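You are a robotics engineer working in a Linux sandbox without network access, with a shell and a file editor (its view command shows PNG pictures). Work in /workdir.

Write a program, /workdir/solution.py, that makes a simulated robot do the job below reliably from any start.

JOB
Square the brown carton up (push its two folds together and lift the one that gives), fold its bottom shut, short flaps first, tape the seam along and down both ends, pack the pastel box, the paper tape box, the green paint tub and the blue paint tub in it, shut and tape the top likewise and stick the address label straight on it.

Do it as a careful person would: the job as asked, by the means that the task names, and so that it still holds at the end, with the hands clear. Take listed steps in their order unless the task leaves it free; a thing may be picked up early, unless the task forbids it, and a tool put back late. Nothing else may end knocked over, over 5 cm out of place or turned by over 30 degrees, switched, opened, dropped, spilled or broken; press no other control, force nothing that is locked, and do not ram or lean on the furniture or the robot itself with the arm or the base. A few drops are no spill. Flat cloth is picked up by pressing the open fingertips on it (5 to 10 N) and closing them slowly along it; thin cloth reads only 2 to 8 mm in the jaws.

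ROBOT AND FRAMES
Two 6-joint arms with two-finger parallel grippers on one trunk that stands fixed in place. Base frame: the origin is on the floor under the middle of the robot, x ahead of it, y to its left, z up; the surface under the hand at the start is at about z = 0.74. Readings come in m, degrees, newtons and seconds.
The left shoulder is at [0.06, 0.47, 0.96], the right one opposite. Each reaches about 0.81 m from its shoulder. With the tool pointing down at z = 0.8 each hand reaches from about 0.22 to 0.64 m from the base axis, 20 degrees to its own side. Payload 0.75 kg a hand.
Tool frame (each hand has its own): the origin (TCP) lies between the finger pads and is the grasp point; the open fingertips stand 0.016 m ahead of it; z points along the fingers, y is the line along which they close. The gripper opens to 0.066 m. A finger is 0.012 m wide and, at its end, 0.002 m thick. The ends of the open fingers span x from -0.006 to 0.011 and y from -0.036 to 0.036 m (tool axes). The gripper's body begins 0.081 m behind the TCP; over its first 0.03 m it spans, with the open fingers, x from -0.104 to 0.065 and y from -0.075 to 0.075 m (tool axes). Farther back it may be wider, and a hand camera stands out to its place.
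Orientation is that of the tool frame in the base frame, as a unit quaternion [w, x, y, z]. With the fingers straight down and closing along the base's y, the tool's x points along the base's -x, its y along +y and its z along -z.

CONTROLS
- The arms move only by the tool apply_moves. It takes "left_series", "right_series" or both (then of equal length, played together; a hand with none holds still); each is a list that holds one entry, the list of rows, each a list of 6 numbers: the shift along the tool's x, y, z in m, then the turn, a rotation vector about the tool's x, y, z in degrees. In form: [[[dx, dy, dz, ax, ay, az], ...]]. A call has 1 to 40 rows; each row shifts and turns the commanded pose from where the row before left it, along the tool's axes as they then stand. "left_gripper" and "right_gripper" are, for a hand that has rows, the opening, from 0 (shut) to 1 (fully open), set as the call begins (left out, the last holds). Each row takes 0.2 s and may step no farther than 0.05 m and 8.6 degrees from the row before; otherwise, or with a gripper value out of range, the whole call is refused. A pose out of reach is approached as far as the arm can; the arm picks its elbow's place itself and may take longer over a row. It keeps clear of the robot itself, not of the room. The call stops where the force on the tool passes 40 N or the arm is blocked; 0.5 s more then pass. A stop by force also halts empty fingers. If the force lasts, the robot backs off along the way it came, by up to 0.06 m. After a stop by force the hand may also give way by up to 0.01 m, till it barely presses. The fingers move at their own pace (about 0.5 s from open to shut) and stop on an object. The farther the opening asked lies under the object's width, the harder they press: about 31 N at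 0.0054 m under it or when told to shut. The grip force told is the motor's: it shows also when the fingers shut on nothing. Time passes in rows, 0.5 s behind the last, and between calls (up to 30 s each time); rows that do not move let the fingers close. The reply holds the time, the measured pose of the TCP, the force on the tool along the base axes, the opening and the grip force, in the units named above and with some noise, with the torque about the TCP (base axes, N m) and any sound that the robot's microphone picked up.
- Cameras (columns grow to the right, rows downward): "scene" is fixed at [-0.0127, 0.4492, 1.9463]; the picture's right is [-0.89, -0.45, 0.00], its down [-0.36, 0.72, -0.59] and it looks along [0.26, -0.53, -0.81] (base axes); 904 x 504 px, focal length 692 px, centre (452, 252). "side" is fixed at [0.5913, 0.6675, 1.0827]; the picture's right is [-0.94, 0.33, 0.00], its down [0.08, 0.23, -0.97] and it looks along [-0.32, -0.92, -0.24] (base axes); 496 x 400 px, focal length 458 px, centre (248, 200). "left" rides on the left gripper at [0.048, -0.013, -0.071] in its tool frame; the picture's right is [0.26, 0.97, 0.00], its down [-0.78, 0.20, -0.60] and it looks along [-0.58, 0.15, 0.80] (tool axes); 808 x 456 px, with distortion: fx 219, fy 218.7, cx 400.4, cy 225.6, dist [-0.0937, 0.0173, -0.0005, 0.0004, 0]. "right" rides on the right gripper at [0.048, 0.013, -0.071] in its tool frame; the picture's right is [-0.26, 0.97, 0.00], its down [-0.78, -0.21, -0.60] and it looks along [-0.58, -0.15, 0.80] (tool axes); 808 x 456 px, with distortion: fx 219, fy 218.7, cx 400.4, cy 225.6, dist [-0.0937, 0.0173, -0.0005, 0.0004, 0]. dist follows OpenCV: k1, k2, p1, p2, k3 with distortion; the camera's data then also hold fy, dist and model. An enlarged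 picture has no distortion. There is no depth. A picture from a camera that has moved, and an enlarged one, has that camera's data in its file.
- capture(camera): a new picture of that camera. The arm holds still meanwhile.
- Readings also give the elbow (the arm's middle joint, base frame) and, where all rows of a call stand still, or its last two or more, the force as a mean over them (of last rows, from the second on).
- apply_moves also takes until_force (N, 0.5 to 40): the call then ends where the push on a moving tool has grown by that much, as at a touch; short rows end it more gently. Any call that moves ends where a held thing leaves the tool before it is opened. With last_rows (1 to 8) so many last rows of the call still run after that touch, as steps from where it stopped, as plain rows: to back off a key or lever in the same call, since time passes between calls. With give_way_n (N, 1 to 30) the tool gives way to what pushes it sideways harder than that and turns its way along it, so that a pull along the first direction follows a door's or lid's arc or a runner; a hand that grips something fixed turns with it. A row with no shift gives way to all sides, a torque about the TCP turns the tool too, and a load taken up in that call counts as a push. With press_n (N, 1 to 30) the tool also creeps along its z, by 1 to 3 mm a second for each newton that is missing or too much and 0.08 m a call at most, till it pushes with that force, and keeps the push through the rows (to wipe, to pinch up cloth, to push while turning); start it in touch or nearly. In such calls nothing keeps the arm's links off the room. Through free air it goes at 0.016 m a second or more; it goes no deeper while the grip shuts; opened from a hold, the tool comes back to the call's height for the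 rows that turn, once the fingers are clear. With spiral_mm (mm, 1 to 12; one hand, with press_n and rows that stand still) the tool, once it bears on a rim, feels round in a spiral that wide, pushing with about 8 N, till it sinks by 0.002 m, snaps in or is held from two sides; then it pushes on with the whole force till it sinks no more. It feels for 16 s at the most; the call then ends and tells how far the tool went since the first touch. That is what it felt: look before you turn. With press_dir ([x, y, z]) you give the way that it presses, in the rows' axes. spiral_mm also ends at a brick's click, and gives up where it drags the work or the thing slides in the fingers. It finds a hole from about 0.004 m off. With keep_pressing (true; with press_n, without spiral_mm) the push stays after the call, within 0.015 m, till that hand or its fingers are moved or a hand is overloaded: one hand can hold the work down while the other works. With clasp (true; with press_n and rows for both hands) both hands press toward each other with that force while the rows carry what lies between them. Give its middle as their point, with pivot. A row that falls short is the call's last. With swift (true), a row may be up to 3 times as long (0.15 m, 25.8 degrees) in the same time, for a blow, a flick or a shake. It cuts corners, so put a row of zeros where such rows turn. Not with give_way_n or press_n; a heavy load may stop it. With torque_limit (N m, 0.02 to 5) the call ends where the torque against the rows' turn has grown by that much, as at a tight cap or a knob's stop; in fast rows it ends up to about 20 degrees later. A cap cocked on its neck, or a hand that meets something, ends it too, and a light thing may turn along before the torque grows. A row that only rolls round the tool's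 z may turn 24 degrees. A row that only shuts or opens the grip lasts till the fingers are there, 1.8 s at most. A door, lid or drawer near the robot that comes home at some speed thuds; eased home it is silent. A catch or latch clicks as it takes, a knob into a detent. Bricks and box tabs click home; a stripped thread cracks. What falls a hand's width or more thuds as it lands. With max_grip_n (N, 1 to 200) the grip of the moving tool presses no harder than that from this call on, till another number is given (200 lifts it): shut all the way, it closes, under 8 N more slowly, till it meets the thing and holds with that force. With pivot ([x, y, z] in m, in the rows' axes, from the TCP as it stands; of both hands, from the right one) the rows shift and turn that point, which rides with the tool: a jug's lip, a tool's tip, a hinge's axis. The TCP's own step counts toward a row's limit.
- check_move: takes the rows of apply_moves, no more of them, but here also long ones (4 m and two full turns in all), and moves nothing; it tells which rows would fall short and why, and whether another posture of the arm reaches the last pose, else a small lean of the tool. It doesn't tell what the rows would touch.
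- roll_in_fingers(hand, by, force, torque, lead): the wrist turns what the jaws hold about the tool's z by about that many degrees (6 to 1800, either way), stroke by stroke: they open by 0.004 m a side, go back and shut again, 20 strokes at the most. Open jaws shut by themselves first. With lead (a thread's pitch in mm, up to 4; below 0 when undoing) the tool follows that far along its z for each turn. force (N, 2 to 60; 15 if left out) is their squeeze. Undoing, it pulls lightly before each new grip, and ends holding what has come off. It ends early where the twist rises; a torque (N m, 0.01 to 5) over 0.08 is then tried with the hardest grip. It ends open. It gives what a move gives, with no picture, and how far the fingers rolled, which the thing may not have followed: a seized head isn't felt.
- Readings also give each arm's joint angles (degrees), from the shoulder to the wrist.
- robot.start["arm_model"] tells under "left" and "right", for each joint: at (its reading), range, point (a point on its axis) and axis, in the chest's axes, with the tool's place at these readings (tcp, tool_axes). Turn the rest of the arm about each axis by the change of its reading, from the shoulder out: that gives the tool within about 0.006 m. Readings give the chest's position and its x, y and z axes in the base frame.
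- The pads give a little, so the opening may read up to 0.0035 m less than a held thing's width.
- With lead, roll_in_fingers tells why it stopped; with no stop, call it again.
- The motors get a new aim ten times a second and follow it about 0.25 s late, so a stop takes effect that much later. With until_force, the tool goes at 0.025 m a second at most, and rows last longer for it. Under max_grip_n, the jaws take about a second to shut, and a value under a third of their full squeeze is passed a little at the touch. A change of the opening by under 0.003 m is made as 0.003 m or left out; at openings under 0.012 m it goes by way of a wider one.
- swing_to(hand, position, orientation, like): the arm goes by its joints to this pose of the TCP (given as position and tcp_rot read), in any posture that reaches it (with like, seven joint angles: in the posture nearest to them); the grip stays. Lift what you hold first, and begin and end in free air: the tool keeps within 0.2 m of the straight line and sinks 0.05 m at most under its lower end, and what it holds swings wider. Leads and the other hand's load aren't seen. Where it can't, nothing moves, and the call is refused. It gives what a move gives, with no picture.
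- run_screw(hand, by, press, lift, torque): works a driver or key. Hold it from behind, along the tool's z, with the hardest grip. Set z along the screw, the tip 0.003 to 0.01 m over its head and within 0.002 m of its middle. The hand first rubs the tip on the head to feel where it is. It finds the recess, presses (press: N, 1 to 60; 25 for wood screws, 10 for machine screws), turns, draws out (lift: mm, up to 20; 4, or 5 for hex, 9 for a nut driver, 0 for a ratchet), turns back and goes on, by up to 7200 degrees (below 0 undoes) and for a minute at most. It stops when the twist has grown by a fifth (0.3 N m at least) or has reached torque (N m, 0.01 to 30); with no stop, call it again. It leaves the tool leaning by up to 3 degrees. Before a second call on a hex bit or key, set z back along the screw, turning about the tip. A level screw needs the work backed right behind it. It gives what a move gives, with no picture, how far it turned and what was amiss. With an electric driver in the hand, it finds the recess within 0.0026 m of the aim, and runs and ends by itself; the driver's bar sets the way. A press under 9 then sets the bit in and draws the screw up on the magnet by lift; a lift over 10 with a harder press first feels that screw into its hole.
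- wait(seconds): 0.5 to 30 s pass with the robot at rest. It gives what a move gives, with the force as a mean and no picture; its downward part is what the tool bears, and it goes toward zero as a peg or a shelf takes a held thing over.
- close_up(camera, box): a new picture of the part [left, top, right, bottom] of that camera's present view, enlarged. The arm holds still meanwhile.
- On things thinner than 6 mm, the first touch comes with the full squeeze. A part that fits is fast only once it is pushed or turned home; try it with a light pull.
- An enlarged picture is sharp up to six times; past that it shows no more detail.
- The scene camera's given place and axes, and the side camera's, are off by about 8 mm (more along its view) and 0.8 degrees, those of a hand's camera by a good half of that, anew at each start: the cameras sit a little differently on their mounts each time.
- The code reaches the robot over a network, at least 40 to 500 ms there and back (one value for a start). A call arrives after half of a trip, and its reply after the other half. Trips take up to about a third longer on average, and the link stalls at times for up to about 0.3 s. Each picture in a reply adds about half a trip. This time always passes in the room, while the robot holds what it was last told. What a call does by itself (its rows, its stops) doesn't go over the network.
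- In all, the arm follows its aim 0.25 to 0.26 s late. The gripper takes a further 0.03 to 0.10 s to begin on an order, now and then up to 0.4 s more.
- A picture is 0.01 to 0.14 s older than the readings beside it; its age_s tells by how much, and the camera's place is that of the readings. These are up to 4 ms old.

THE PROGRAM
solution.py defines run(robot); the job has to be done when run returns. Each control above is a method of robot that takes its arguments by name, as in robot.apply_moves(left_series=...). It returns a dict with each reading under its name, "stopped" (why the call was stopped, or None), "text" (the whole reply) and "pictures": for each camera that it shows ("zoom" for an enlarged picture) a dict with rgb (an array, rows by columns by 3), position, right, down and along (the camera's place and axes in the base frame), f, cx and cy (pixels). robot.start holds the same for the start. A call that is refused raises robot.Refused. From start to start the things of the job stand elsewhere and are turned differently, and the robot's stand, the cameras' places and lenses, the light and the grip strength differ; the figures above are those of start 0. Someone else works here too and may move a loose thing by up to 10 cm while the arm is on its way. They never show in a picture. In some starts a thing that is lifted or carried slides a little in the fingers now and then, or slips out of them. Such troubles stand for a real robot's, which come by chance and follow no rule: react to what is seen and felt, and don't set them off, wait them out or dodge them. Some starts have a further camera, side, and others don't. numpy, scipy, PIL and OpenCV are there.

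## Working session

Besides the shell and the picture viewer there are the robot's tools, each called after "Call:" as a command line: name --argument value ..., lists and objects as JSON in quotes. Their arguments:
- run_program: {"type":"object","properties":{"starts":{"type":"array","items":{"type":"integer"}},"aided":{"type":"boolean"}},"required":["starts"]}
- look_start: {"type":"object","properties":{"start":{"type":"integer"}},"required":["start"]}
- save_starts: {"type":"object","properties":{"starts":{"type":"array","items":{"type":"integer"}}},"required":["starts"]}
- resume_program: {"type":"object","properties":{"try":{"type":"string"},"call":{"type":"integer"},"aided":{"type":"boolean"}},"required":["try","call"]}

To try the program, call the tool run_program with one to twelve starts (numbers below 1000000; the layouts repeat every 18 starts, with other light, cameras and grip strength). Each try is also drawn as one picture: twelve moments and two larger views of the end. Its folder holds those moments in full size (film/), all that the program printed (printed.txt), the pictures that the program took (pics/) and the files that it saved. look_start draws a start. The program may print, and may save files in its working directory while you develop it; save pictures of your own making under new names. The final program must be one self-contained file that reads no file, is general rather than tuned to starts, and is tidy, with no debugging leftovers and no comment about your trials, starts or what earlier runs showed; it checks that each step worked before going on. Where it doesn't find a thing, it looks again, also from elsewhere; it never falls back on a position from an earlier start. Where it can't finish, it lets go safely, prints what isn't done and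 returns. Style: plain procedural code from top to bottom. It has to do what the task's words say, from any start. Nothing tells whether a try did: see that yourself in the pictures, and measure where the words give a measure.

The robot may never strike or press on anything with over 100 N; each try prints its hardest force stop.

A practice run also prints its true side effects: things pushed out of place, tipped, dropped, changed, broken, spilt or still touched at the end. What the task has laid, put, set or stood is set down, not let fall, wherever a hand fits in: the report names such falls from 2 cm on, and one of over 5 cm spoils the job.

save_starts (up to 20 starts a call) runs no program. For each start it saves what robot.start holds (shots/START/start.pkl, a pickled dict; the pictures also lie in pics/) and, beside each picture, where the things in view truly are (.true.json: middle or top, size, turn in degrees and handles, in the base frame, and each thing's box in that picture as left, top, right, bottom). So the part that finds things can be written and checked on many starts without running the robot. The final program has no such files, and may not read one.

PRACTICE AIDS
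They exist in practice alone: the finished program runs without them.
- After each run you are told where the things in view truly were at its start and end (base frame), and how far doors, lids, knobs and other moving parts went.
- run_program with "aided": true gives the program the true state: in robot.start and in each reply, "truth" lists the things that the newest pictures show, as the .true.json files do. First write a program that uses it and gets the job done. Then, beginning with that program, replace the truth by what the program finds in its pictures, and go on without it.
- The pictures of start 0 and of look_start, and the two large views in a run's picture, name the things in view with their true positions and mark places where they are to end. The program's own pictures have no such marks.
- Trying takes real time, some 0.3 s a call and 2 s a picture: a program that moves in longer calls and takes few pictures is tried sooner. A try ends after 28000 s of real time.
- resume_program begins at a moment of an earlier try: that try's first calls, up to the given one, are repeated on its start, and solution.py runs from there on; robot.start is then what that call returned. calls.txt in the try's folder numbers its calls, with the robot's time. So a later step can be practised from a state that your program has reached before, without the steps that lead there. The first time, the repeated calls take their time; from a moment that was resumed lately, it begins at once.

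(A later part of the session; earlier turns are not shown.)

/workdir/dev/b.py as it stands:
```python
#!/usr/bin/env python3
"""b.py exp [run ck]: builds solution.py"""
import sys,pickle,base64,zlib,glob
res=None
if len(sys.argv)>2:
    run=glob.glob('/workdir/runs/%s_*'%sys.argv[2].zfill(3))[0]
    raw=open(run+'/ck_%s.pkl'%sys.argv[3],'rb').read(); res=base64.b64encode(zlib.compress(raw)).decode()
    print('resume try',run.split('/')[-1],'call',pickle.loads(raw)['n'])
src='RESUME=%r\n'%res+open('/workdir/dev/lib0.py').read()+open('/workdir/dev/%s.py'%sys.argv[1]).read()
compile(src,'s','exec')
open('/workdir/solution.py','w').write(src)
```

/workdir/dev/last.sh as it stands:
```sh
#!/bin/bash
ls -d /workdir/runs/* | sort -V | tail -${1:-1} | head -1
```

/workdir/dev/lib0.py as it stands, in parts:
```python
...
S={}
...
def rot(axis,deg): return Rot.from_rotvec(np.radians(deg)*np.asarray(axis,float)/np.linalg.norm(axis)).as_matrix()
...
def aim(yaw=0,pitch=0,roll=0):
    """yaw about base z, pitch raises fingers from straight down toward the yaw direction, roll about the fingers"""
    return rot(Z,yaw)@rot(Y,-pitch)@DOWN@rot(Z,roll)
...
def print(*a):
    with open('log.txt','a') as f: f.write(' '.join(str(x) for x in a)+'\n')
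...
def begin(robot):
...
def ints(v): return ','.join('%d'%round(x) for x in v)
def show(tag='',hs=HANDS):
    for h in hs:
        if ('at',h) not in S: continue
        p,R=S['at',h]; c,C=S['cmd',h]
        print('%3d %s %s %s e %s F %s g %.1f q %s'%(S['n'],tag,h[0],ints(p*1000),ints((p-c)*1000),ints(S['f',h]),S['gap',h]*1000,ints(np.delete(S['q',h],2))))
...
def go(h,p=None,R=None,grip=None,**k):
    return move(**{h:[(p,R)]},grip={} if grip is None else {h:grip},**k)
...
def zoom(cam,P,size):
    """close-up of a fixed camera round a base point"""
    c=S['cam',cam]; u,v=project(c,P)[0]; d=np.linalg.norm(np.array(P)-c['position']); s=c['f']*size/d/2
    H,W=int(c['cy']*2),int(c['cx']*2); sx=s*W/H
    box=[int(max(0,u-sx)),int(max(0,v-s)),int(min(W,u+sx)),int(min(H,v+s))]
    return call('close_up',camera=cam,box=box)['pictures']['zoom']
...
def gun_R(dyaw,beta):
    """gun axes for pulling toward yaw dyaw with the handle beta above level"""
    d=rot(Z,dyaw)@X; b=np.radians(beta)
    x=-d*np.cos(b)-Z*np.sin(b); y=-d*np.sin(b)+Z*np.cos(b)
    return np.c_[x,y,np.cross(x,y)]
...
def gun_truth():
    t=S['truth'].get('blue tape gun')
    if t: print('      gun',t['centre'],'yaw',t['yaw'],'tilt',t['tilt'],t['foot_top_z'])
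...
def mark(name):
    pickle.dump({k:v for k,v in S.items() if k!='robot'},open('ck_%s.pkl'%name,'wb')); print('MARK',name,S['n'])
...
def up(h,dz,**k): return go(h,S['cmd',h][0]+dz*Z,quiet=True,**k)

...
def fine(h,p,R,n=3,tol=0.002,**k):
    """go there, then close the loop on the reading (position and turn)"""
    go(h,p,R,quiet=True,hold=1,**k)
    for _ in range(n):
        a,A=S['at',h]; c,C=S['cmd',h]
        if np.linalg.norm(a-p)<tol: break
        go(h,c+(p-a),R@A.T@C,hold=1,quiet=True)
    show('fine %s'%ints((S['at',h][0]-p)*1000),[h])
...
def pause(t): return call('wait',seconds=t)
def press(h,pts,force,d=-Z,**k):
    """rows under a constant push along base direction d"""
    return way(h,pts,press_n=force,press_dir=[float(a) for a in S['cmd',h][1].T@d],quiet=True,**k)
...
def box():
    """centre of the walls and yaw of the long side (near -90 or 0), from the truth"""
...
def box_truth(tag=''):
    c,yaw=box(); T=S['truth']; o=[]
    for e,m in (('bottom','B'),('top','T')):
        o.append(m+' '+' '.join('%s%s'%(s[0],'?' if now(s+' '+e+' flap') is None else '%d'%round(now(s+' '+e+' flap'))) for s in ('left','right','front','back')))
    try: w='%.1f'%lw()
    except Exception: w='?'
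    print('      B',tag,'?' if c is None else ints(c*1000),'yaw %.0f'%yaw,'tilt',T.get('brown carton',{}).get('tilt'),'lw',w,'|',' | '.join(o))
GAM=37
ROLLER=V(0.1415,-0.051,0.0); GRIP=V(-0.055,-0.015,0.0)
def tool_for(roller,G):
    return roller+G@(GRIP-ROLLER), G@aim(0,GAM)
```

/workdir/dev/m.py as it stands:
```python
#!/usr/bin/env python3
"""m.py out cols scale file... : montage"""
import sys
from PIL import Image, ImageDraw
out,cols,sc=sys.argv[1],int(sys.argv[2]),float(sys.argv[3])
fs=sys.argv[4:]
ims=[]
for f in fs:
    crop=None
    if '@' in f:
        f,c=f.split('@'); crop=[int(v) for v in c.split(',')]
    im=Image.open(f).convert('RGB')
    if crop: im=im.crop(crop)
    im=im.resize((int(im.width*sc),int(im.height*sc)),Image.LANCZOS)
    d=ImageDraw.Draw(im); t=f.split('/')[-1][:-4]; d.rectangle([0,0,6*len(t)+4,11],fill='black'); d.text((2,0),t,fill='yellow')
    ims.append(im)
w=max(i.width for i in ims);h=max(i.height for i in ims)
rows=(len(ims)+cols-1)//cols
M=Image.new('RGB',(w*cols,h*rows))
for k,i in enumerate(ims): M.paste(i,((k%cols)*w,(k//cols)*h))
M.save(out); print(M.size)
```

View /workdir/pics/t.png

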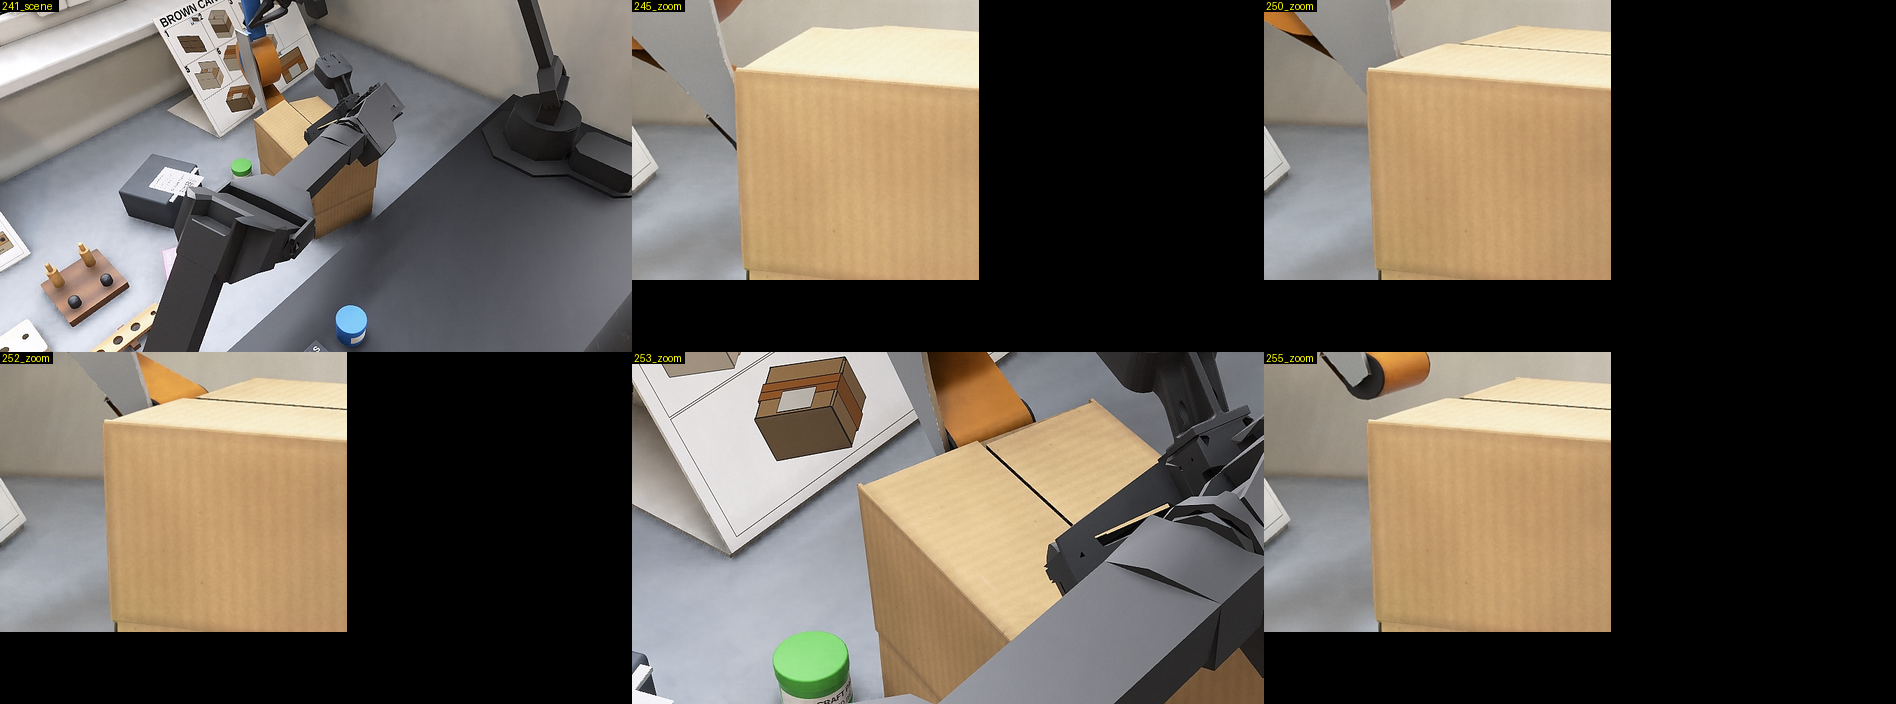

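```bash
cd /workdir
cat > dev/e25.py <<'E'
def run(robot):
    begin(robot)
    c,yaw=box(); u=rot(Z,yaw)@X; v=np.cross(Z,u)
    go('right',S['cmd','right'][0]+0.02*u+0.05*Z,step=0.01,quiet=True)
    for be,F in ((90,10),(70,10),(110,15)):
        print('beta',be)
        G=gun_R(yaw+180,be); P=c+0.075*u+0.012*v+(0.054+0.012)*Z
        fine('right',*tool_for(P+0.02*Z,G)); gun_truth()
        go('right',S['cmd','right'][0]-0.035*Z,step=0.005,hold=1); gun_truth()
        c0=S['cmd','right']
        r=press('right',[(None,None)],F,hold=12); show('p',['right']); gun_truth(); zoom('side',P,0.15)
        r=press('right',[(S['cmd','right'][0]-0.035*u,None)],F,step=0.004); print(r['text'][-200:]); show('p',['right']); gun_truth(); box_truth()
        zoom('side',P,0.15)
        up('right',0.07,step=0.01); zoom('side',P,0.15); S['cmd','right']=S['at','right']
E
python3 dev/b.py e25 43 d
```

```text
resume try 043_start7 call 205
```

Call:
resume_program --try "043_start7" --call 205 --aided true

```text
start 7: the program ran to its end; ended at 526 s after 31 calls; force stops 0; side effects: kit carton back bottom is still touched; kit carton front bottom is still touched; kit gun is still touched; kit paint blue is still touched; kit pastels is still touched; picture: runs/044_start7/film.png
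truly, at the start (base frame, m): brown carton middle [0.351, -0.136, 0.742], turned -66.0 degrees; pastel box middle [0.305, 0.077, 0.75], turned -4.0 degrees; brown carton inside top [0.311, -0.154, 0.813], turned -66.0 degrees; paper tape box middle [0.4, 0.196, 0.755], turned -26.0 degrees; green paint tub middle [0.51, -0.047, 0.76], turned -75.0 degrees; blue paint tub middle [0.429, 0.042, 0.76], turned 22.0 degrees; address label middle [0.535, 0.093, 0.815], turned -66.0 degrees; brown carton back wall middle [0.407, -0.264, 0.751], turned to 178.0 degrees (shut 90.0, open 0.0); brown carton back top flap middle [0.486, -0.23, 0.751], turned to 0.0 degrees (shut 90.0, open 0.0); brown carton back bottom flap middle [0.328, -0.299, 0.751], turned to 0.0 degrees (shut 90.0, open 0.0); brown carton front top flap middle [0.431, -0.102, 0.742], turned to 0.0 degrees (shut 90.0, open 0.0); brown carton left wall middle [0.339, -0.108, 0.748], turned to 2.0 degrees (shut 90.0, open 0.0); brown carton front bottom flap middle [0.272, -0.17, 0.742], turned to 0.0 degrees (shut 90.0, open 0.0); brown carton left top flap middle [0.415, -0.076, 0.748], turned to 0.0 degrees (shut 90.0, open 0.0); blue tape gun middle [0.437, -0.494, 0.769], turned 4.0 degrees; brown carton left bottom flap middle [0.264, -0.141, 0.748], turned to 0.0 degrees (shut 90.0, open 0.0)
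truly, at the end (base frame, m): brown carton middle [0.336, -0.186, 0.861], turned -13.0 degrees; pastel box middle [0.065, 0.208, 0.843], turned -91.0 degrees; brown carton inside top [0.352, -0.116, 0.906], turned -13.0 degrees; paper tape box middle [0.4, 0.196, 0.755], turned -26.0 degrees; green paint tub middle [0.51, -0.047, 0.76], turned -75.0 degrees; blue paint tub middle [0.067, 0.115, 0.853], turned -19.0 degrees; address label middle [0.535, 0.093, 0.815], turned -66.0 degrees; brown carton left bottom flap middle [0.289, -0.104, 0.901], turned to 101.0 degrees (shut 90.0, open 0.0); brown carton back bottom flap middle [0.366, -0.082, 0.912], turned to 90.6 degrees (shut 90.0, open 0.0); brown carton front bottom flap middle [0.344, -0.151, 0.912], turned to 90.6 degrees (shut 90.0, open 0.0); brown carton left wall middle [0.256, -0.094, 0.861], turned to 87.2 degrees (shut 90.0, open 0.0); blue tape gun middle [0.487, -0.14, 1.038], turned 167.0 degrees; brown carton back wall middle [0.374, -0.047, 0.861], turned to 92.8 degrees (shut 90.0, open 0.0); brown carton right bottom flap middle [0.42, -0.13, 0.902], turned to 99.2 degrees (shut 90.0, open 0.0); brown carton left top flap middle [0.256, -0.094, 0.779], turned to 0.0 degrees (shut 90.0, open 0.0); brown carton right wall middle [0.454, -0.139, 0.861], turned to 87.2 degrees (shut 90.0, open 0.0)
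truly, parts that move: brown carton back wall turns from 90 (shut) to 0 (open) degrees: 178 at the start, 92.8 to 178 on the way, 92.8 at the end; brown carton back top flap turns from 90 (shut) to 0 (open) degrees: 0 at the start, 0 to 0 on the way, 0 at the end; brown carton back bottom flap turns from 90 (shut) to 0 (open) degrees: 0 at the start, 0 to 90.6 on the way, 90.6 at the end; brown carton front top flap turns from 90 (shut) to 0 (open) degrees: 0 at the start, 0 to 0 on the way, 0 at the end; brown carton left wall turns from 90 (shut) to 0 (open) degrees: 2 at the start, 2 to 87.2 on the way, 87.2 at the end; brown carton front bottom flap turns from 90 (shut) to 0 (open) degrees: 0 at the start, 0 to 90.6 on the way, 90.6 at the end; brown carton left top flap turns from 90 (shut) to 0 (open) degrees: 0 at the start, 0 to 0 on the way, 0 at the end; brown carton left bottom flap turns from 90 (shut) to 0 (open) degrees: 0 at the start, 0 to 101.1 on the way, 101 at the end
```

```bash
cd /workdir; d=$(dev/last.sh); cat $d/log.txt; python3 dev/m.py pics/t.png 3 0.8 $(ls $d/pics/*png | tail -9)
```

```text
beta 90
209 fine 0,0,0 r 465,-128,1144 e -1,8,-22 F 2,3,-9 g 21.7 q 27,11,75,44,62,120
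      gun [0.484, -0.14, 1.093] yaw -56.0 tilt 89 [0.938, 1.249]
210  r 465,-128,1119 e -2,8,-12 F 16,7,4 g 21.7 q 26,10,81,48,58,114
      gun [0.485, -0.139, 1.068] yaw -27.0 tilt 90 [0.913, 1.224]
   >>  ['heard: rip']
211 p r 464,-129,1118 e 0,0,0 F 14,6,10 g 21.7 q 26,9,84,50,56,111
      gun [0.484, -0.14, 1.068] yaw -9.0 tilt 90 [0.913, 1.224]
   >>  ['heard: rip']
 the tool's z of: [60.0, -280.0]
chest position: [-0.0002, 0.0002, 0.9599]
chest axes: [[1.0, 0.0, 0.0003], [0.0, 1.0, -0.0001], [-0.0003, 0.0001, 1.0]]
heard: rip
stops so far: 1, the hardest at 40 N
213 p r 431,-124,1119 e 0,0,0 F 14,4,13 g 21.7 q 29,4,91,50,52,110
      gun [0.453, -0.135, 1.069] yaw -6.0 tilt 90 [0.913, 1.225]
      B  355,-116,861 yaw -13 tilt 90 lw 87.2 | B l101 r99 f91 b91 | T l0 r? f? b?
beta 70
218 fine 0,1,1 r 398,-112,1144 e 4,7,-11 F 13,11,2 g 21.7 q 39,-4,95,32,40,116
      gun [0.432, -0.129, 1.101] yaw -23.0 tilt 86 [0.934, 1.268]
   >>  ['heard: rip']
219  r 395,-114,1119 e 2,4,-2 F 11,8,6 g 21.7 q 39,-5,102,37,35,109
      gun [0.432, -0.131, 1.076] yaw -21.0 tilt 87 [0.909, 1.243]
220 p r 394,-115,1117 e 0,0,0 F 8,6,10 g 21.7 q 39,-6,104,41,32,104
      gun [0.433, -0.131, 1.075] yaw -16.0 tilt 89 [0.909, 1.242]
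   >>  ['heard: rip']
 the tool's z of: [60.0, -280.0]
chest position: [-0.0002, 0.0002, 0.9599]
chest axes: [[1.0, 0.0, 0.0003], [0.0, 1.0, -0.0001], [-0.0003, 0.0001, 1.0]]
heard: rip
stops so far: 1, the hardest at 40 N
222 p r 364,-110,1114 e 0,0,0 F 11,5,11 g 22.0 q 43,-10,109,36,27,108
      gun [0.405, -0.127, 1.074] yaw -14.0 tilt 89 [0.909, 1.24]
      B  355,-116,861 yaw -13 tilt 90 lw 87.2 | B l101 r99 f91 b91 | T l0 r? f? b?
   >>  ['heard: rip']
beta 110
229 fine 1,0,-2 r 530,-143,1118 e 11,3,-21 F 8,4,-7 g 21.7 q 19,31,50,53,82,132
      gun [0.528, -0.151, 1.066] yaw 172.0 tilt 89 [0.9, 1.231]
230  r 527,-142,1095 e 9,3,-9 F 24,7,6 g 21.7 q 19,29,58,55,77,126
      gun [0.527, -0.149, 1.043] yaw 169.0 tilt 90 [0.877, 1.208]
   >>  ['heard: rip, rip']
231 p r 525,-141,1072 e 0,0,0 F 20,6,10 g 23.9 q 19,28,66,58,72,122
      gun [0.516, -0.146, 1.023] yaw 167.0 tilt 90 [0.859, 1.188]
   >>  ['heard: rip, rip']
tool's z of: [60.0, -280.0]
chest position: [-0.0001, 0.0002, 0.9599]
chest axes: [[1.0, 0.0, 0.0003], [0.0, 1.0, -0.0001], [-0.0003, 0.0001, 1.0]]
heard: rip, rip
stops so far: 1, the hardest at 40 N
233 p r 493,-134,1050 e 0,0,0 F 17,6,11 g 26.6 q 21,23,79,60,67,118
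      gun [0.476, -0.142, 1.006] yaw 172.0 tilt 83 [0.844, 1.167]
      B  355,-116,861 yaw -13 tilt 90 lw 87.2 | B l101 r99 f91 b91 | T l0 r? f? b?
(1188, 960)
```

View /workdir/pics/t.png

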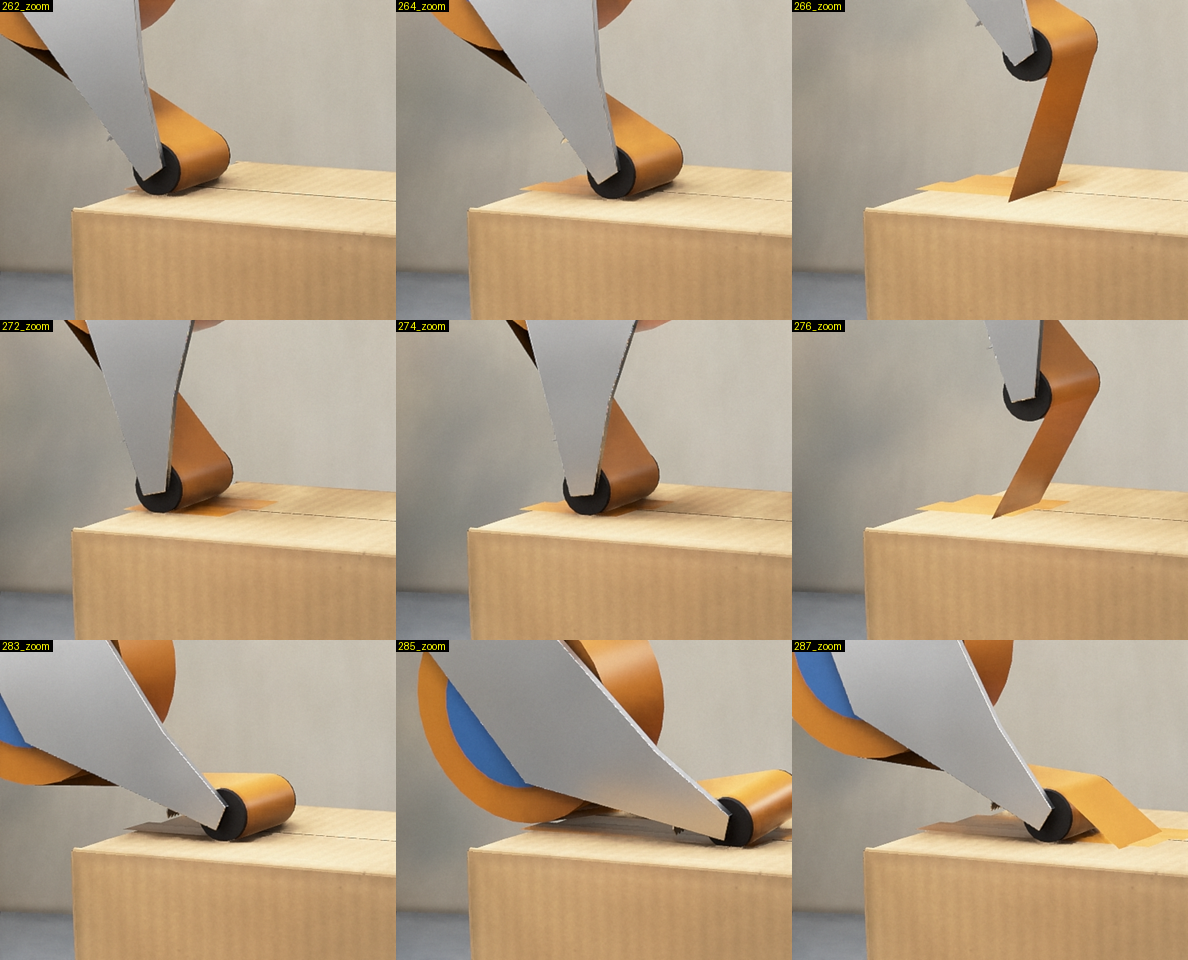

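```bash
cd /workdir
cat > dev/e25.py <<'E'
def run(robot):
    begin(robot)
    c,yaw=box(); u=rot(Z,yaw)@X; v=np.cross(Z,u)
    pause(10); box_truth()
    G=gun_R(yaw+180,102)
    fine('right',*tool_for(c+0.135*u+0.014*v+0.005*Z,G)); gun_truth()
    mark('a')
    for k in range(12):
        r=go('right',S['cmd','right'][0]-0.006*u,step=0.003,hold=2); gun_truth()
        if 'rip' in r['text']: break
    box_truth(); zoom('scene',c+0.11*u,0.2); zoom('side',c+0.11*u,0.2)
    mark('b')
    r=go('right',S['cmd','right'][0]+0.02*Z,step=0.004,hold=2); gun_truth()
    r=go('right',S['cmd','right'][0]+0.02*Z,step=0.004,hold=2); gun_truth()
    zoom('side',c+0.11*u,0.15); zoom('scene',c+0.11*u,0.2)
    mark('c')
E
python3 dev/b.py e25 43 a
```

```text
resume try 043_start7 call 193
```

Call:
resume_program --try "043_start7" --call 193 --aided true

```text
start 7: the program ran to its end; ended at 490 s after 10 calls; force stops 0; side effects: kit carton back bottom is still touched; kit carton front bottom is still touched; kit gun is still touched; kit paint blue is still touched; kit pastels is still touched; picture: runs/045_start7/film.png
truly, at the start (base frame, m): brown carton middle [0.351, -0.136, 0.742], turned -66.0 degrees; pastel box middle [0.305, 0.077, 0.75], turned -4.0 degrees; brown carton inside top [0.311, -0.154, 0.813], turned -66.0 degrees; paper tape box middle [0.4, 0.196, 0.755], turned -26.0 degrees; green paint tub middle [0.51, -0.047, 0.76], turned -75.0 degrees; blue paint tub middle [0.429, 0.042, 0.76], turned 22.0 degrees; address label middle [0.535, 0.093, 0.815], turned -66.0 degrees; brown carton back wall middle [0.407, -0.264, 0.751], turned to 178.0 degrees (shut 90.0, open 0.0); brown carton back top flap middle [0.486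, -0.23, 0.751], turned to 0.0 degrees (shut 90.0, open 0.0); brown carton back bottom flap middle [0.328, -0.299, 0.751], turned to 0.0 degrees (shut 90.0, open 0.0); brown carton front top flap middle [0.431, -0.102, 0.742], turned to 0.0 degrees (shut 90.0, open 0.0); brown carton left wall middle [0.339, -0.108, 0.748], turned to 2.0 degrees (shut 90.0, open 0.0); brown carton front bottom flap middle [0.272, -0.17, 0.742], turned to 0.0 degrees (shut 90.0, open 0.0); brown carton left top flap middle [0.415, -0.076, 0.748], turned to 0.0 degrees (shut 90.0, open 0.0); blue tape gun middle [0.437, -0.494, 0.769], turned 4.0 degrees; brown carton left bottom flap middle [0.264, -0.141, 0.748], turned to 0.0 degrees (shut 90.0, open 0.0)
truly, at the end (base frame, m): brown carton middle [0.336, -0.186, 0.861], turned -13.0 degrees; pastel box middle [0.065, 0.208, 0.843], turned -91.0 degrees; brown carton inside top [0.352, -0.116, 0.906], turned -13.0 degrees; paper tape box middle [0.4, 0.196, 0.755], turned -26.0 degrees; green paint tub middle [0.51, -0.047, 0.76], turned -75.0 degrees; blue paint tub middle [0.067, 0.115, 0.853], turned -19.0 degrees; address label middle [0.535, 0.093, 0.815], turned -66.0 degrees; brown carton left bottom flap middle [0.289, -0.104, 0.901], turned to 101.0 degrees (shut 90.0, open 0.0); brown carton back bottom flap middle [0.366, -0.082, 0.912], turned to 90.6 degrees (shut 90.0, open 0.0); brown carton front bottom flap middle [0.344, -0.151, 0.912], turned to 90.1 degrees (shut 90.0, open 0.0); brown carton left wall middle [0.255, -0.094, 0.861], turned to 87.2 degrees (shut 90.0, open 0.0); blue tape gun middle [0.567, -0.154, 1.034], turned 174.0 degrees; brown carton back wall middle [0.374, -0.047, 0.861], turned to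 92.8 degrees (shut 90.0, open 0.0); brown carton right bottom flap middle [0.42, -0.129, 0.902], turned to 99.2 degrees (shut 90.0, open 0.0); brown carton left top flap middle [0.255, -0.094, 0.779], turned to 0.0 degrees (shut 90.0, open 0.0); brown carton right wall middle [0.454, -0.139, 0.861], turned to 87.2 degrees (shut 90.0, open 0.0)
truly, parts that move: brown carton back wall turns from 90 (shut) to 0 (open) degrees: 178 at the start, 92.8 to 178 on the way, 92.8 at the end; brown carton back top flap turns from 90 (shut) to 0 (open) degrees: 0 at the start, 0 to 0 on the way, 0 at the end; brown carton back bottom flap turns from 90 (shut) to 0 (open) degrees: 0 at the start, 0 to 90.6 on the way, 90.6 at the end; brown carton front top flap turns from 90 (shut) to 0 (open) degrees: 0 at the start, 0 to 0 on the way, 0 at the end; brown carton left wall turns from 90 (shut) to 0 (open) degrees: 2 at the start, 2 to 87.2 on the way, 87.2 at the end; brown carton front bottom flap turns from 90 (shut) to 0 (open) degrees: 0 at the start, 0 to 90.1 on the way, 90.1 at the end; brown carton left top flap turns from 90 (shut) to 0 (open) degrees: 0 at the start, 0 to 0 on the way, 0 at the end; brown carton left bottom flap turns from 90 (shut) to 0 (open) degrees: 0 at the start, 0 to 101.1 on the way, 101 at the end
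```

```bash
cd /workdir; d=$(dev/last.sh); cat $d/log.txt; python3 dev/m.py pics/t.png 2 0.7 $(ls $d/pics/*png | tail -4)
```

```text
      B  355,-116,861 yaw -12 tilt 90 lw 87.2 | B l101 r99 f88 b89 | T l0 r? f? b?
196 fine 0,1,-1 r 563,-147,1050 e -5,3,-3 F -24,-6,-10 g 21.7 q 18,35,56,52,72,117
      gun [0.571, -0.157, 0.998] yaw 175.0 tilt 89 [0.835, 1.162]
MARK a 196
197  r 562,-147,1044 e -1,2,-10 F 15,4,1 g 21.7 q 18,35,57,52,72,117
      gun [0.569, -0.156, 0.992] yaw 176.0 tilt 89 [0.828, 1.156]
      B  355,-116,861 yaw -13 tilt 90 lw 87.2 | B l101 r99 f90 b91 | T l0 r? f? b?
MARK b 199
200  r 561,-145,1059 e -1,4,-14 F -15,-5,-12 g 21.7 q 18,35,54,52,74,120
      gun [0.567, -0.155, 1.007] yaw 175.0 tilt 89 [0.843, 1.172]
201  r 561,-145,1086 e -2,4,-8 F -21,-7,-13 g 21.7 q 18,35,49,51,77,123
      gun [0.567, -0.154, 1.034] yaw 174.0 tilt 89 [0.87, 1.198]
MARK c 203
(1264, 704)
```

View /workdir/pics/t.png

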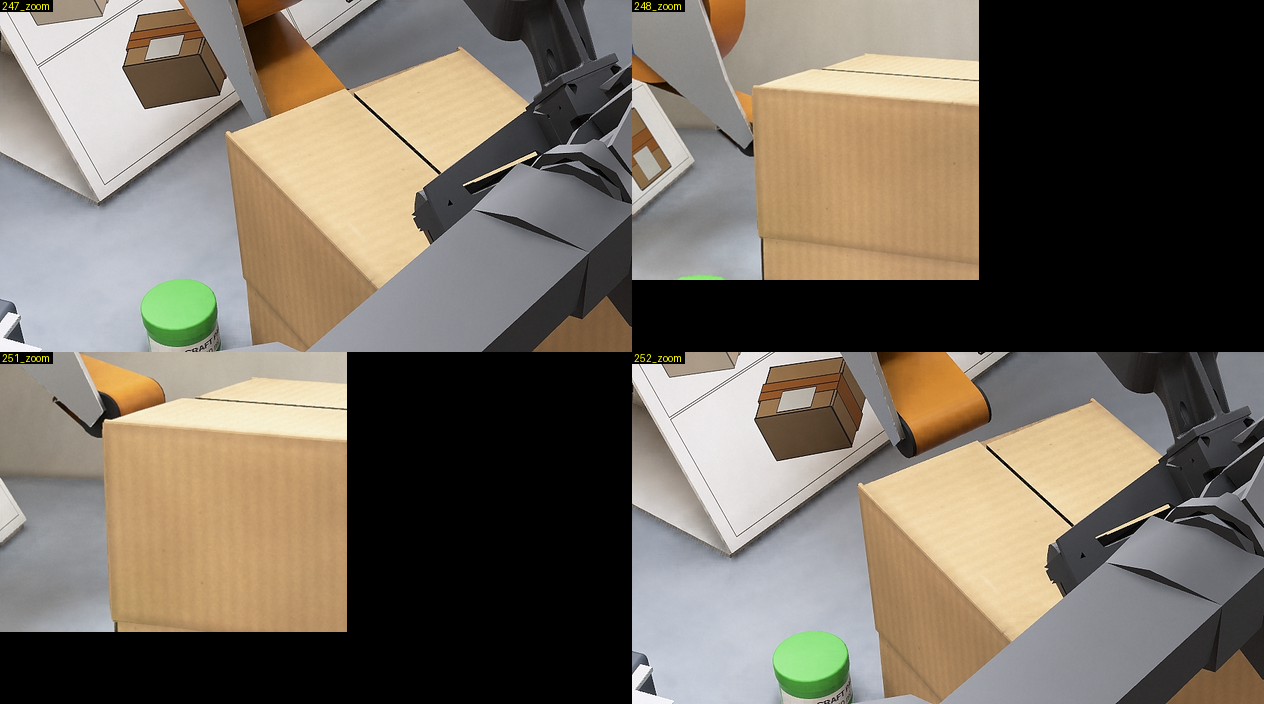

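```bash
cd /workdir; sed -i "s/if 'rip' in r/if 'heard: rip' in r/" dev/e25.py; python3 dev/b.py e25 43 a
```

```text
resume try 043_start7 call 193
```

Call:
resume_program --try "043_start7" --call 193 --aided true

```text
start 7: the program ran to its end; ended at 505 s after 21 calls; force stops 0; side effects: kit carton back bottom is still touched; kit carton front bottom is still touched; kit gun is still touched; kit paint blue is still touched; kit pastels is still touched; picture: runs/046_start7/film.png
truly, at the start (base frame, m): brown carton middle [0.351, -0.136, 0.742], turned -66.0 degrees; pastel box middle [0.305, 0.077, 0.75], turned -4.0 degrees; brown carton inside top [0.311, -0.154, 0.813], turned -66.0 degrees; paper tape box middle [0.4, 0.196, 0.755], turned -26.0 degrees; green paint tub middle [0.51, -0.047, 0.76], turned -75.0 degrees; blue paint tub middle [0.429, 0.042, 0.76], turned 22.0 degrees; address label middle [0.535, 0.093, 0.815], turned -66.0 degrees; brown carton back wall middle [0.407, -0.264, 0.751], turned to 178.0 degrees (shut 90.0, open 0.0); brown carton back top flap middle [0.486, -0.23, 0.751], turned to 0.0 degrees (shut 90.0, open 0.0); brown carton back bottom flap middle [0.328, -0.299, 0.751], turned to 0.0 degrees (shut 90.0, open 0.0); brown carton front top flap middle [0.431, -0.102, 0.742], turned to 0.0 degrees (shut 90.0, open 0.0); brown carton left wall middle [0.339, -0.108, 0.748], turned to 2.0 degrees (shut 90.0, open 0.0); brown carton front bottom flap middle [0.272, -0.17, 0.742], turned to 0.0 degrees (shut 90.0, open 0.0); brown carton left top flap middle [0.415, -0.076, 0.748], turned to 0.0 degrees (shut 90.0, open 0.0); blue tape gun middle [0.437, -0.494, 0.769], turned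 4.0 degrees; brown carton left bottom flap middle [0.264, -0.141, 0.748], turned to 0.0 degrees (shut 90.0, open 0.0)
truly, at the end (base frame, m): brown carton middle [0.336, -0.186, 0.861], turned -13.0 degrees; pastel box middle [0.066, 0.208, 0.843], turned -91.0 degrees; brown carton inside top [0.352, -0.116, 0.906], turned -13.0 degrees; paper tape box middle [0.4, 0.196, 0.755], turned -26.0 degrees; green paint tub middle [0.51, -0.047, 0.76], turned -75.0 degrees; blue paint tub middle [0.068, 0.115, 0.853], turned -19.0 degrees; address label middle [0.535, 0.093, 0.815], turned -66.0 degrees; brown carton left bottom flap middle [0.289, -0.104, 0.901], turned to 101.0 degrees (shut 90.0, open 0.0); brown carton back bottom flap middle [0.366, -0.082, 0.912], turned to 90.6 degrees (shut 90.0, open 0.0); brown carton front bottom flap middle [0.344, -0.151, 0.912], turned to 90.1 degrees (shut 90.0, open 0.0); brown carton left wall middle [0.255, -0.095, 0.861], turned to 87.2 degrees (shut 90.0, open 0.0); blue tape gun middle [0.523, -0.15, 1.015], turned -129.0 degrees; brown carton back wall middle [0.374, -0.047, 0.861], turned to 92.8 degrees (shut 90.0, open 0.0); brown carton right bottom flap middle [0.42, -0.13, 0.903], turned to 99.2 degrees (shut 90.0, open 0.0); brown carton left top flap middle [0.255, -0.094, 0.779], turned to 0.0 degrees (shut 90.0, open 0.0); brown carton right wall middle [0.454, -0.139, 0.861], turned to 87.2 degrees (shut 90.0, open 0.0)
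truly, parts that move: brown carton back wall turns from 90 (shut) to 0 (open) degrees: 178 at the start, 92.8 to 178 on the way, 92.8 at the end; brown carton back top flap turns from 90 (shut) to 0 (open) degrees: 0 at the start, 0 to 0 on the way, 0 at the end; brown carton back bottom flap turns from 90 (shut) to 0 (open) degrees: 0 at the start, 0 to 90.6 on the way, 90.6 at the end; brown carton front top flap turns from 90 (shut) to 0 (open) degrees: 0 at the start, 0 to 0 on the way, 0 at the end; brown carton left wall turns from 90 (shut) to 0 (open) degrees: 2 at the start, 2 to 87.2 on the way, 87.2 at the end; brown carton front bottom flap turns from 90 (shut) to 0 (open) degrees: 0 at the start, 0 to 90.1 on the way, 90.1 at the end; brown carton left top flap turns from 90 (shut) to 0 (open) degrees: 0 at the start, 0 to 0 on the way, 0 at the end; brown carton left bottom flap turns from 90 (shut) to 0 (open) degrees: 0 at the start, 0 to 101 on the way, 101 at the end
```

```bash
cd /workdir; d=$(dev/last.sh); cat $d/log.txt; python3 dev/m.py pics/t.png 2 0.7 $(ls $d/pics/*png | tail -4)
```

```text
      B  355,-116,861 yaw -12 tilt 90 lw 87.2 | B l101 r99 f88 b89 | T l0 r? f? b?
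196 fine 0,1,-1 r 563,-147,1050 e -5,3,-3 F -24,-6,-10 g 21.7 q 18,35,56,52,72,117
      gun [0.571, -0.157, 0.998] yaw 175.0 tilt 89 [0.835, 1.162]
MARK a 196
197  r 562,-147,1044 e -1,2,-10 F 15,4,1 g 21.7 q 18,35,57,52,72,117
      gun [0.569, -0.156, 0.992] yaw 176.0 tilt 89 [0.828, 1.156]
198  r 558,-144,1032 e 1,3,-21 F 24,7,0 g 21.7 q 19,35,59,52,71,116
      gun [0.564, -0.154, 0.98] yaw 178.0 tilt 88 [0.816, 1.145]
199  r 552,-143,1029 e 1,4,-24 F 27,8,-1 g 21.7 q 19,34,61,53,70,116
      gun [0.558, -0.153, 0.978] yaw 178.0 tilt 88 [0.813, 1.143]
200  r 546,-142,1030 e 1,3,-24 F 26,8,-1 g 21.7 q 19,33,63,53,70,115
      gun [0.552, -0.152, 0.978] yaw 178.0 tilt 88 [0.813, 1.142]
201  r 541,-142,1030 e 2,2,-23 F 26,8,-2 g 21.7 q 20,31,66,53,69,114
      gun [0.548, -0.152, 0.978] yaw 178.0 tilt 88 [0.814, 1.143]
202  r 537,-143,1031 e 4,0,-22 F 26,7,-2 g 21.7 q 20,30,68,53,68,113
      gun [0.545, -0.153, 0.979] yaw 179.0 tilt 88 [0.815, 1.143]
203  r 533,-143,1032 e 5,-2,-22 F 26,6,-2 g 21.7 q 20,29,69,53,67,112
      gun [0.542, -0.153, 0.979] yaw 180.0 tilt 88 [0.816, 1.142]
204  r 528,-143,1032 e 7,-3,-21 F 26,6,-2 g 21.7 q 20,28,71,53,66,111
      gun [0.539, -0.154, 0.98] yaw -179.0 tilt 88 [0.818, 1.142]
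205  r 523,-143,1033 e 7,-5,-20 F 27,5,-1 g 22.0 q 20,26,73,53,65,111
      gun [0.535, -0.154, 0.981] yaw -178.0 tilt 88 [0.82, 1.142]
206  r 517,-142,1033 e 7,-5,-20 F 26,5,-2 g 22.4 q 21,25,75,54,64,110
      gun [0.531, -0.153, 0.981] yaw -173.0 tilt 88 [0.822, 1.141]
207  r 511,-140,1034 e 8,-5,-20 F 25,5,-2 g 22.8 q 21,24,76,54,64,110
      gun [0.527, -0.152, 0.982] yaw -163.0 tilt 88 [0.824, 1.14]
208  r 506,-139,1034 e 8,-5,-19 F 26,5,-2 g 23.2 q 22,23,78,54,63,110
      gun [0.524, -0.151, 0.983] yaw -148.0 tilt 88 [0.826, 1.139]
      B  355,-116,861 yaw -13 tilt 90 lw 87.2 | B l101 r99 f90 b91 | T l0 r? f? b?
MARK b 210
211  r 505,-139,1047 e 7,-4,-26 F 4,-2,-14 g 23.6 q 22,23,76,53,65,112
      gun [0.522, -0.151, 0.996] yaw -134.0 tilt 87 [0.839, 1.152]
   >>  ['heard: rip']
212  r 505,-138,1066 e 8,-3,-27 F 4,-2,-14 g 23.6 q 22,23,72,51,67,115
      gun [0.523, -0.15, 1.015] yaw -129.0 tilt 87 [0.858, 1.172]
MARK c 214
(1264, 704)
```

View /workdir/pics/t.png

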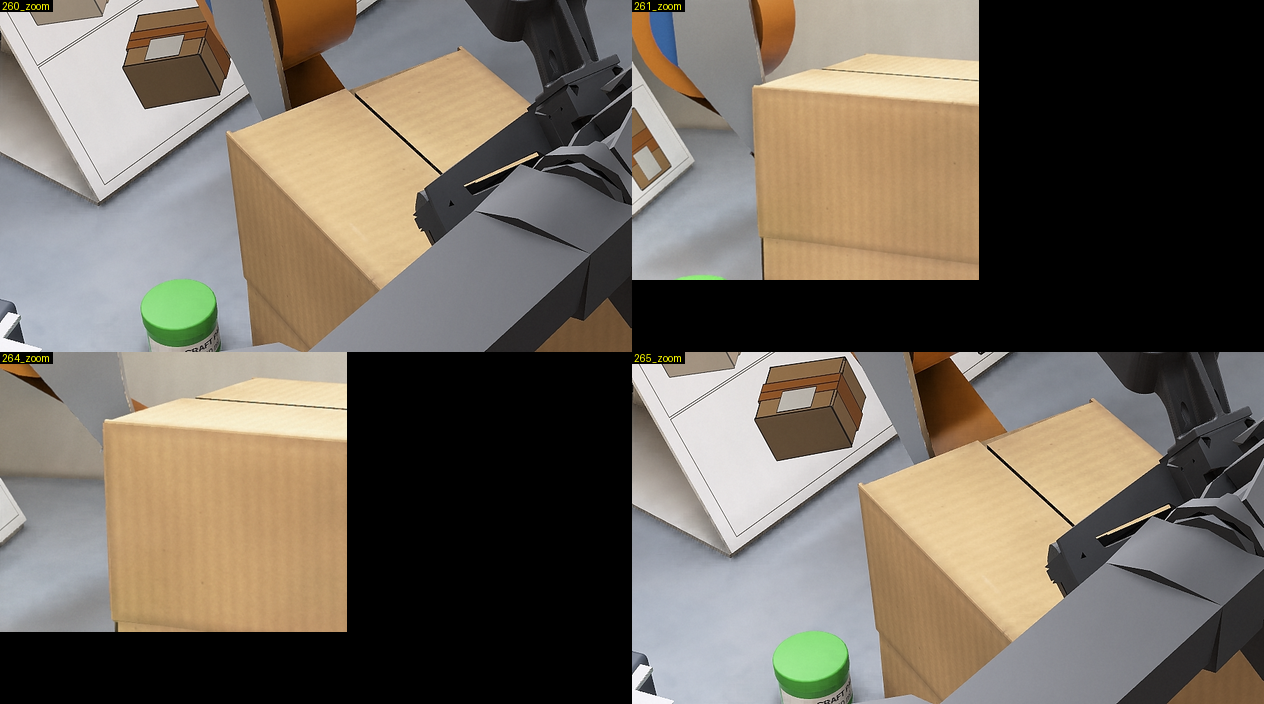

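```bash
cd /workdir
cat >> dev/lib0.py <<'E'
def roller_true(c,yaw):
    """rough true roller place in box axes from the hand's reading"""
    p,R=S['at','right']; G=R@aim(0,GAM).T; P=p-G@(GRIP-ROLLER)
    return rot(Z,-yaw)@(P-c)
E
cat > dev/e26.py <<'E'
def run(robot):
    begin(robot)
    c,yaw=box(); u=rot(Z,yaw)@X; v=np.cross(Z,u)
    def st(tag):
        print('   ',tag,'roller',ints(roller_true(c,yaw)*1000)); gun_truth()
    def step(du,dz,**k):
        go('right',S['cmd','right'][0]+du*u+dz*Z,step=0.004,**k); st('')
    st('start')
    step(0,0.02); step(0,0.015); zoom('side',c+0.11*u+0.03*Z,0.15)
    step(0.008,0.008); step(0.005,0.006);  zoom('side',c+0.11*u+0.03*Z,0.15); step(0,0.006); zoom('side',c+0.11*u+0.03*Z,0.15)
    mark('a')
    p,R=S['cmd','right']; G=R@aim(0,GAM).T; P=p-G@(GRIP-ROLLER)
    go('right',*tool_for(P-0.015*u-0.015*Z,gun_R(yaw+180,85)),step=0.004,turn=2); st('turned'); zoom('side',c+0.11*u+0.03*Z,0.15)
    step(-0.03,-0.01); step(-0.03,0); zoom('scene',c+0.05*u+0.05*Z,0.25); box_truth()
    mark('b')
    up('left',0.12,step=0.01); box_truth('holder off'); show(); zoom('scene',c+0.05*Z,0.25); zoom('side',c+0.03*Z,0.25)
    pause(5); box_truth()
    mark('c')
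E
python3 dev/b.py e26 46 c
```

```text
resume try 046_start7 call 214
```

Call:
resume_program --try "046_start7" --call 214 --aided true

```text
start 7: the program ran to its end; ended at 529 s after 17 calls; force stops 0; side effects: kit gun is still touched; kit paint blue is still touched; kit pastels is still touched; picture: runs/047_start7/film.png
truly, at the start (base frame, m): brown carton middle [0.351, -0.136, 0.742], turned -66.0 degrees; pastel box middle [0.305, 0.077, 0.75], turned -4.0 degrees; brown carton inside top [0.311, -0.154, 0.813], turned -66.0 degrees; paper tape box middle [0.4, 0.196, 0.755], turned -26.0 degrees; green paint tub middle [0.51, -0.047, 0.76], turned -75.0 degrees; blue paint tub middle [0.429, 0.042, 0.76], turned 22.0 degrees; address label middle [0.535, 0.093, 0.815], turned -66.0 degrees; brown carton back wall middle [0.407, -0.264, 0.751], turned to 178.0 degrees (shut 90.0, open 0.0); brown carton back top flap middle [0.486, -0.23, 0.751], turned to 0.0 degrees (shut 90.0, open 0.0); brown carton back bottom flap middle [0.328, -0.299, 0.751], turned to 0.0 degrees (shut 90.0, open 0.0); brown carton front top flap middle [0.431, -0.102, 0.742], turned to 0.0 degrees (shut 90.0, open 0.0); brown carton left wall middle [0.339, -0.108, 0.748], turned to 2.0 degrees (shut 90.0, open 0.0); brown carton front bottom flap middle [0.272, -0.17, 0.742], turned to 0.0 degrees (shut 90.0, open 0.0); brown carton left top flap middle [0.415, -0.076, 0.748], turned to 0.0 degrees (shut 90.0, open 0.0); blue tape gun middle [0.437, -0.494, 0.769], turned 4.0 degrees; brown carton left bottom flap middle [0.264, -0.141, 0.748], turned to 0.0 degrees (shut 90.0, open 0.0)
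truly, at the end (base frame, m): brown carton middle [0.336, -0.185, 0.861], turned -13.0 degrees; pastel box middle [0.066, 0.208, 0.843], turned -91.0 degrees; brown carton inside top [0.352, -0.115, 0.906], turned -13.0 degrees; paper tape box middle [0.4, 0.196, 0.755], turned -26.0 degrees; green paint tub middle [0.51, -0.047, 0.76], turned -75.0 degrees; blue paint tub middle [0.068, 0.115, 0.853], turned -19.0 degrees; address label middle [0.535, 0.093, 0.815], turned -66.0 degrees; blue tape gun middle [0.399, -0.109, 1.074], turned -49.0 degrees; brown carton left bottom flap middle [0.289, -0.103, 0.901], turned to 101.0 degrees (shut 90.0, open 0.0); brown carton front bottom flap middle [0.344, -0.15, 0.914], turned to 87.4 degrees (shut 90.0, open 0.0); brown carton back bottom flap middle [0.366, -0.081, 0.913], turned to 88.6 degrees (shut 90.0, open 0.0); brown carton left wall middle [0.256, -0.093, 0.861], turned to 87.2 degrees (shut 90.0, open 0.0); brown carton right bottom flap middle [0.42, -0.129, 0.903], turned to 99.2 degrees (shut 90.0, open 0.0); brown carton back wall middle [0.374, -0.046, 0.861], turned to 92.8 degrees (shut 90.0, open 0.0); brown carton right wall middle [0.454, -0.138, 0.861], turned to 87.2 degrees (shut 90.0, open 0.0); brown carton left top flap middle [0.256, -0.093, 0.779], turned to 0.0 degrees (shut 90.0, open 0.0)
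truly, parts that move: brown carton back wall turns from 90 (shut) to 0 (open) degrees: 178 at the start, 92.8 to 178 on the way, 92.8 at the end; brown carton back top flap turns from 90 (shut) to 0 (open) degrees: 0 at the start, 0 to 0 on the way, 0 at the end; brown carton back bottom flap turns from 90 (shut) to 0 (open) degrees: 0 at the start, 0 to 90.6 on the way, 88.6 at the end; brown carton front top flap turns from 90 (shut) to 0 (open) degrees: 0 at the start, 0 to 0 on the way, 0 at the end; brown carton left wall turns from 90 (shut) to 0 (open) degrees: 2 at the start, 2 to 87.2 on the way, 87.2 at the end; brown carton front bottom flap turns from 90 (shut) to 0 (open) degrees: 0 at the start, 0 to 90.1 on the way, 87.4 at the end; brown carton left top flap turns from 90 (shut) to 0 (open) degrees: 0 at the start, 0 to 0 on the way, 0 at the end; brown carton left bottom flap turns from 90 (shut) to 0 (open) degrees: 0 at the start, 0 to 101 on the way, 101 at the end
```

```bash
cd /workdir; d=$(dev/last.sh); cat $d/log.txt; python3 dev/m.py pics/t.png 3 0.65 $(ls $d/pics/*png | tail -7)
```

```text
    start roller 80,8,19
      gun [0.523, -0.15, 1.015] yaw -129.0 tilt 87 [0.858, 1.172]
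   >>  ['heard: rip']
215  r 506,-136,1086 e 8,-2,-27 F 1,-2,-13 g 23.6 q 22,23,69,50,69,119
     roller 80,9,39
      gun [0.523, -0.149, 1.035] yaw -127.0 tilt 87 [0.878, 1.192]
216  r 506,-136,1103 e 8,-1,-25 F 2,-3,-11 g 23.6 q 22,22,66,50,71,121
     roller 80,10,56
      gun [0.522, -0.148, 1.052] yaw -126.0 tilt 86 [0.895, 1.209]
218  r 502,-131,1127 e -4,5,-9 F -16,-7,-12 g 21.7 q 22,22,62,50,74,126
     roller 70,17,82
      gun [0.507, -0.141, 1.072] yaw 178.0 tilt 88 [0.909, 1.236]
219  r 504,-131,1139 e -6,6,-4 F -21,-7,-15 g 21.7 q 22,23,58,49,75,127
     roller 73,18,93
      gun [0.51, -0.141, 1.084] yaw 177.0 tilt 89 [0.92, 1.247]
221  r 504,-132,1144 e -6,6,-4 F -22,-8,-15 g 21.7 q 22,24,57,49,76,128
     roller 74,18,99
      gun [0.51, -0.141, 1.09] yaw 177.0 tilt 89 [0.926, 1.253]
MARK a 222
223  r 437,-107,1130 e 0,8,-19 F 17,9,2 g 21.7 q 33,8,81,38,56,120
    turned roller 60,18,70
      gun [0.459, -0.122, 1.078] yaw -55.0 tilt 85 [0.917, 1.238]
225  r 407,-100,1124 e -1,9,-15 F 15,9,3 g 21.7 q 36,3,88,38,51,121
     roller 31,20,64
      gun [0.43, -0.115, 1.072] yaw -51.0 tilt 85 [0.911, 1.233]
226  r 378,-94,1124 e -1,8,-15 F 14,8,4 g 21.7 q 40,-1,92,35,48,124
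     roller 2,19,64
      gun [0.401, -0.109, 1.072] yaw -52.0 tilt 85 [0.911, 1.233]
      B  355,-117,861 yaw -12 tilt 90 lw 87.2 | B l101 r99 f90 b91 | T l0 r? f? b?
MARK b 227
   >>  ['heard: snap, rip']
      B holder off 355,-116,861 yaw -13 tilt 90 lw 87.2 | B l101 r99 f87 b89 | T l0 r? f? b?
228  l 288,-108,1032 e 0,-2,-32 F -5,25,-8 g 65.7 q 80,47,31,-38,83,66
228  r 377,-94,1127 e -2,8,-13 F 10,8,3 g 21.7 q 40,-1,93,35,48,124
      B  355,-116,861 yaw -13 tilt 90 lw 87.2 | B l101 r99 f87 b89 | T l0 r? f? b?
MARK c 231
(1761, 981)
```

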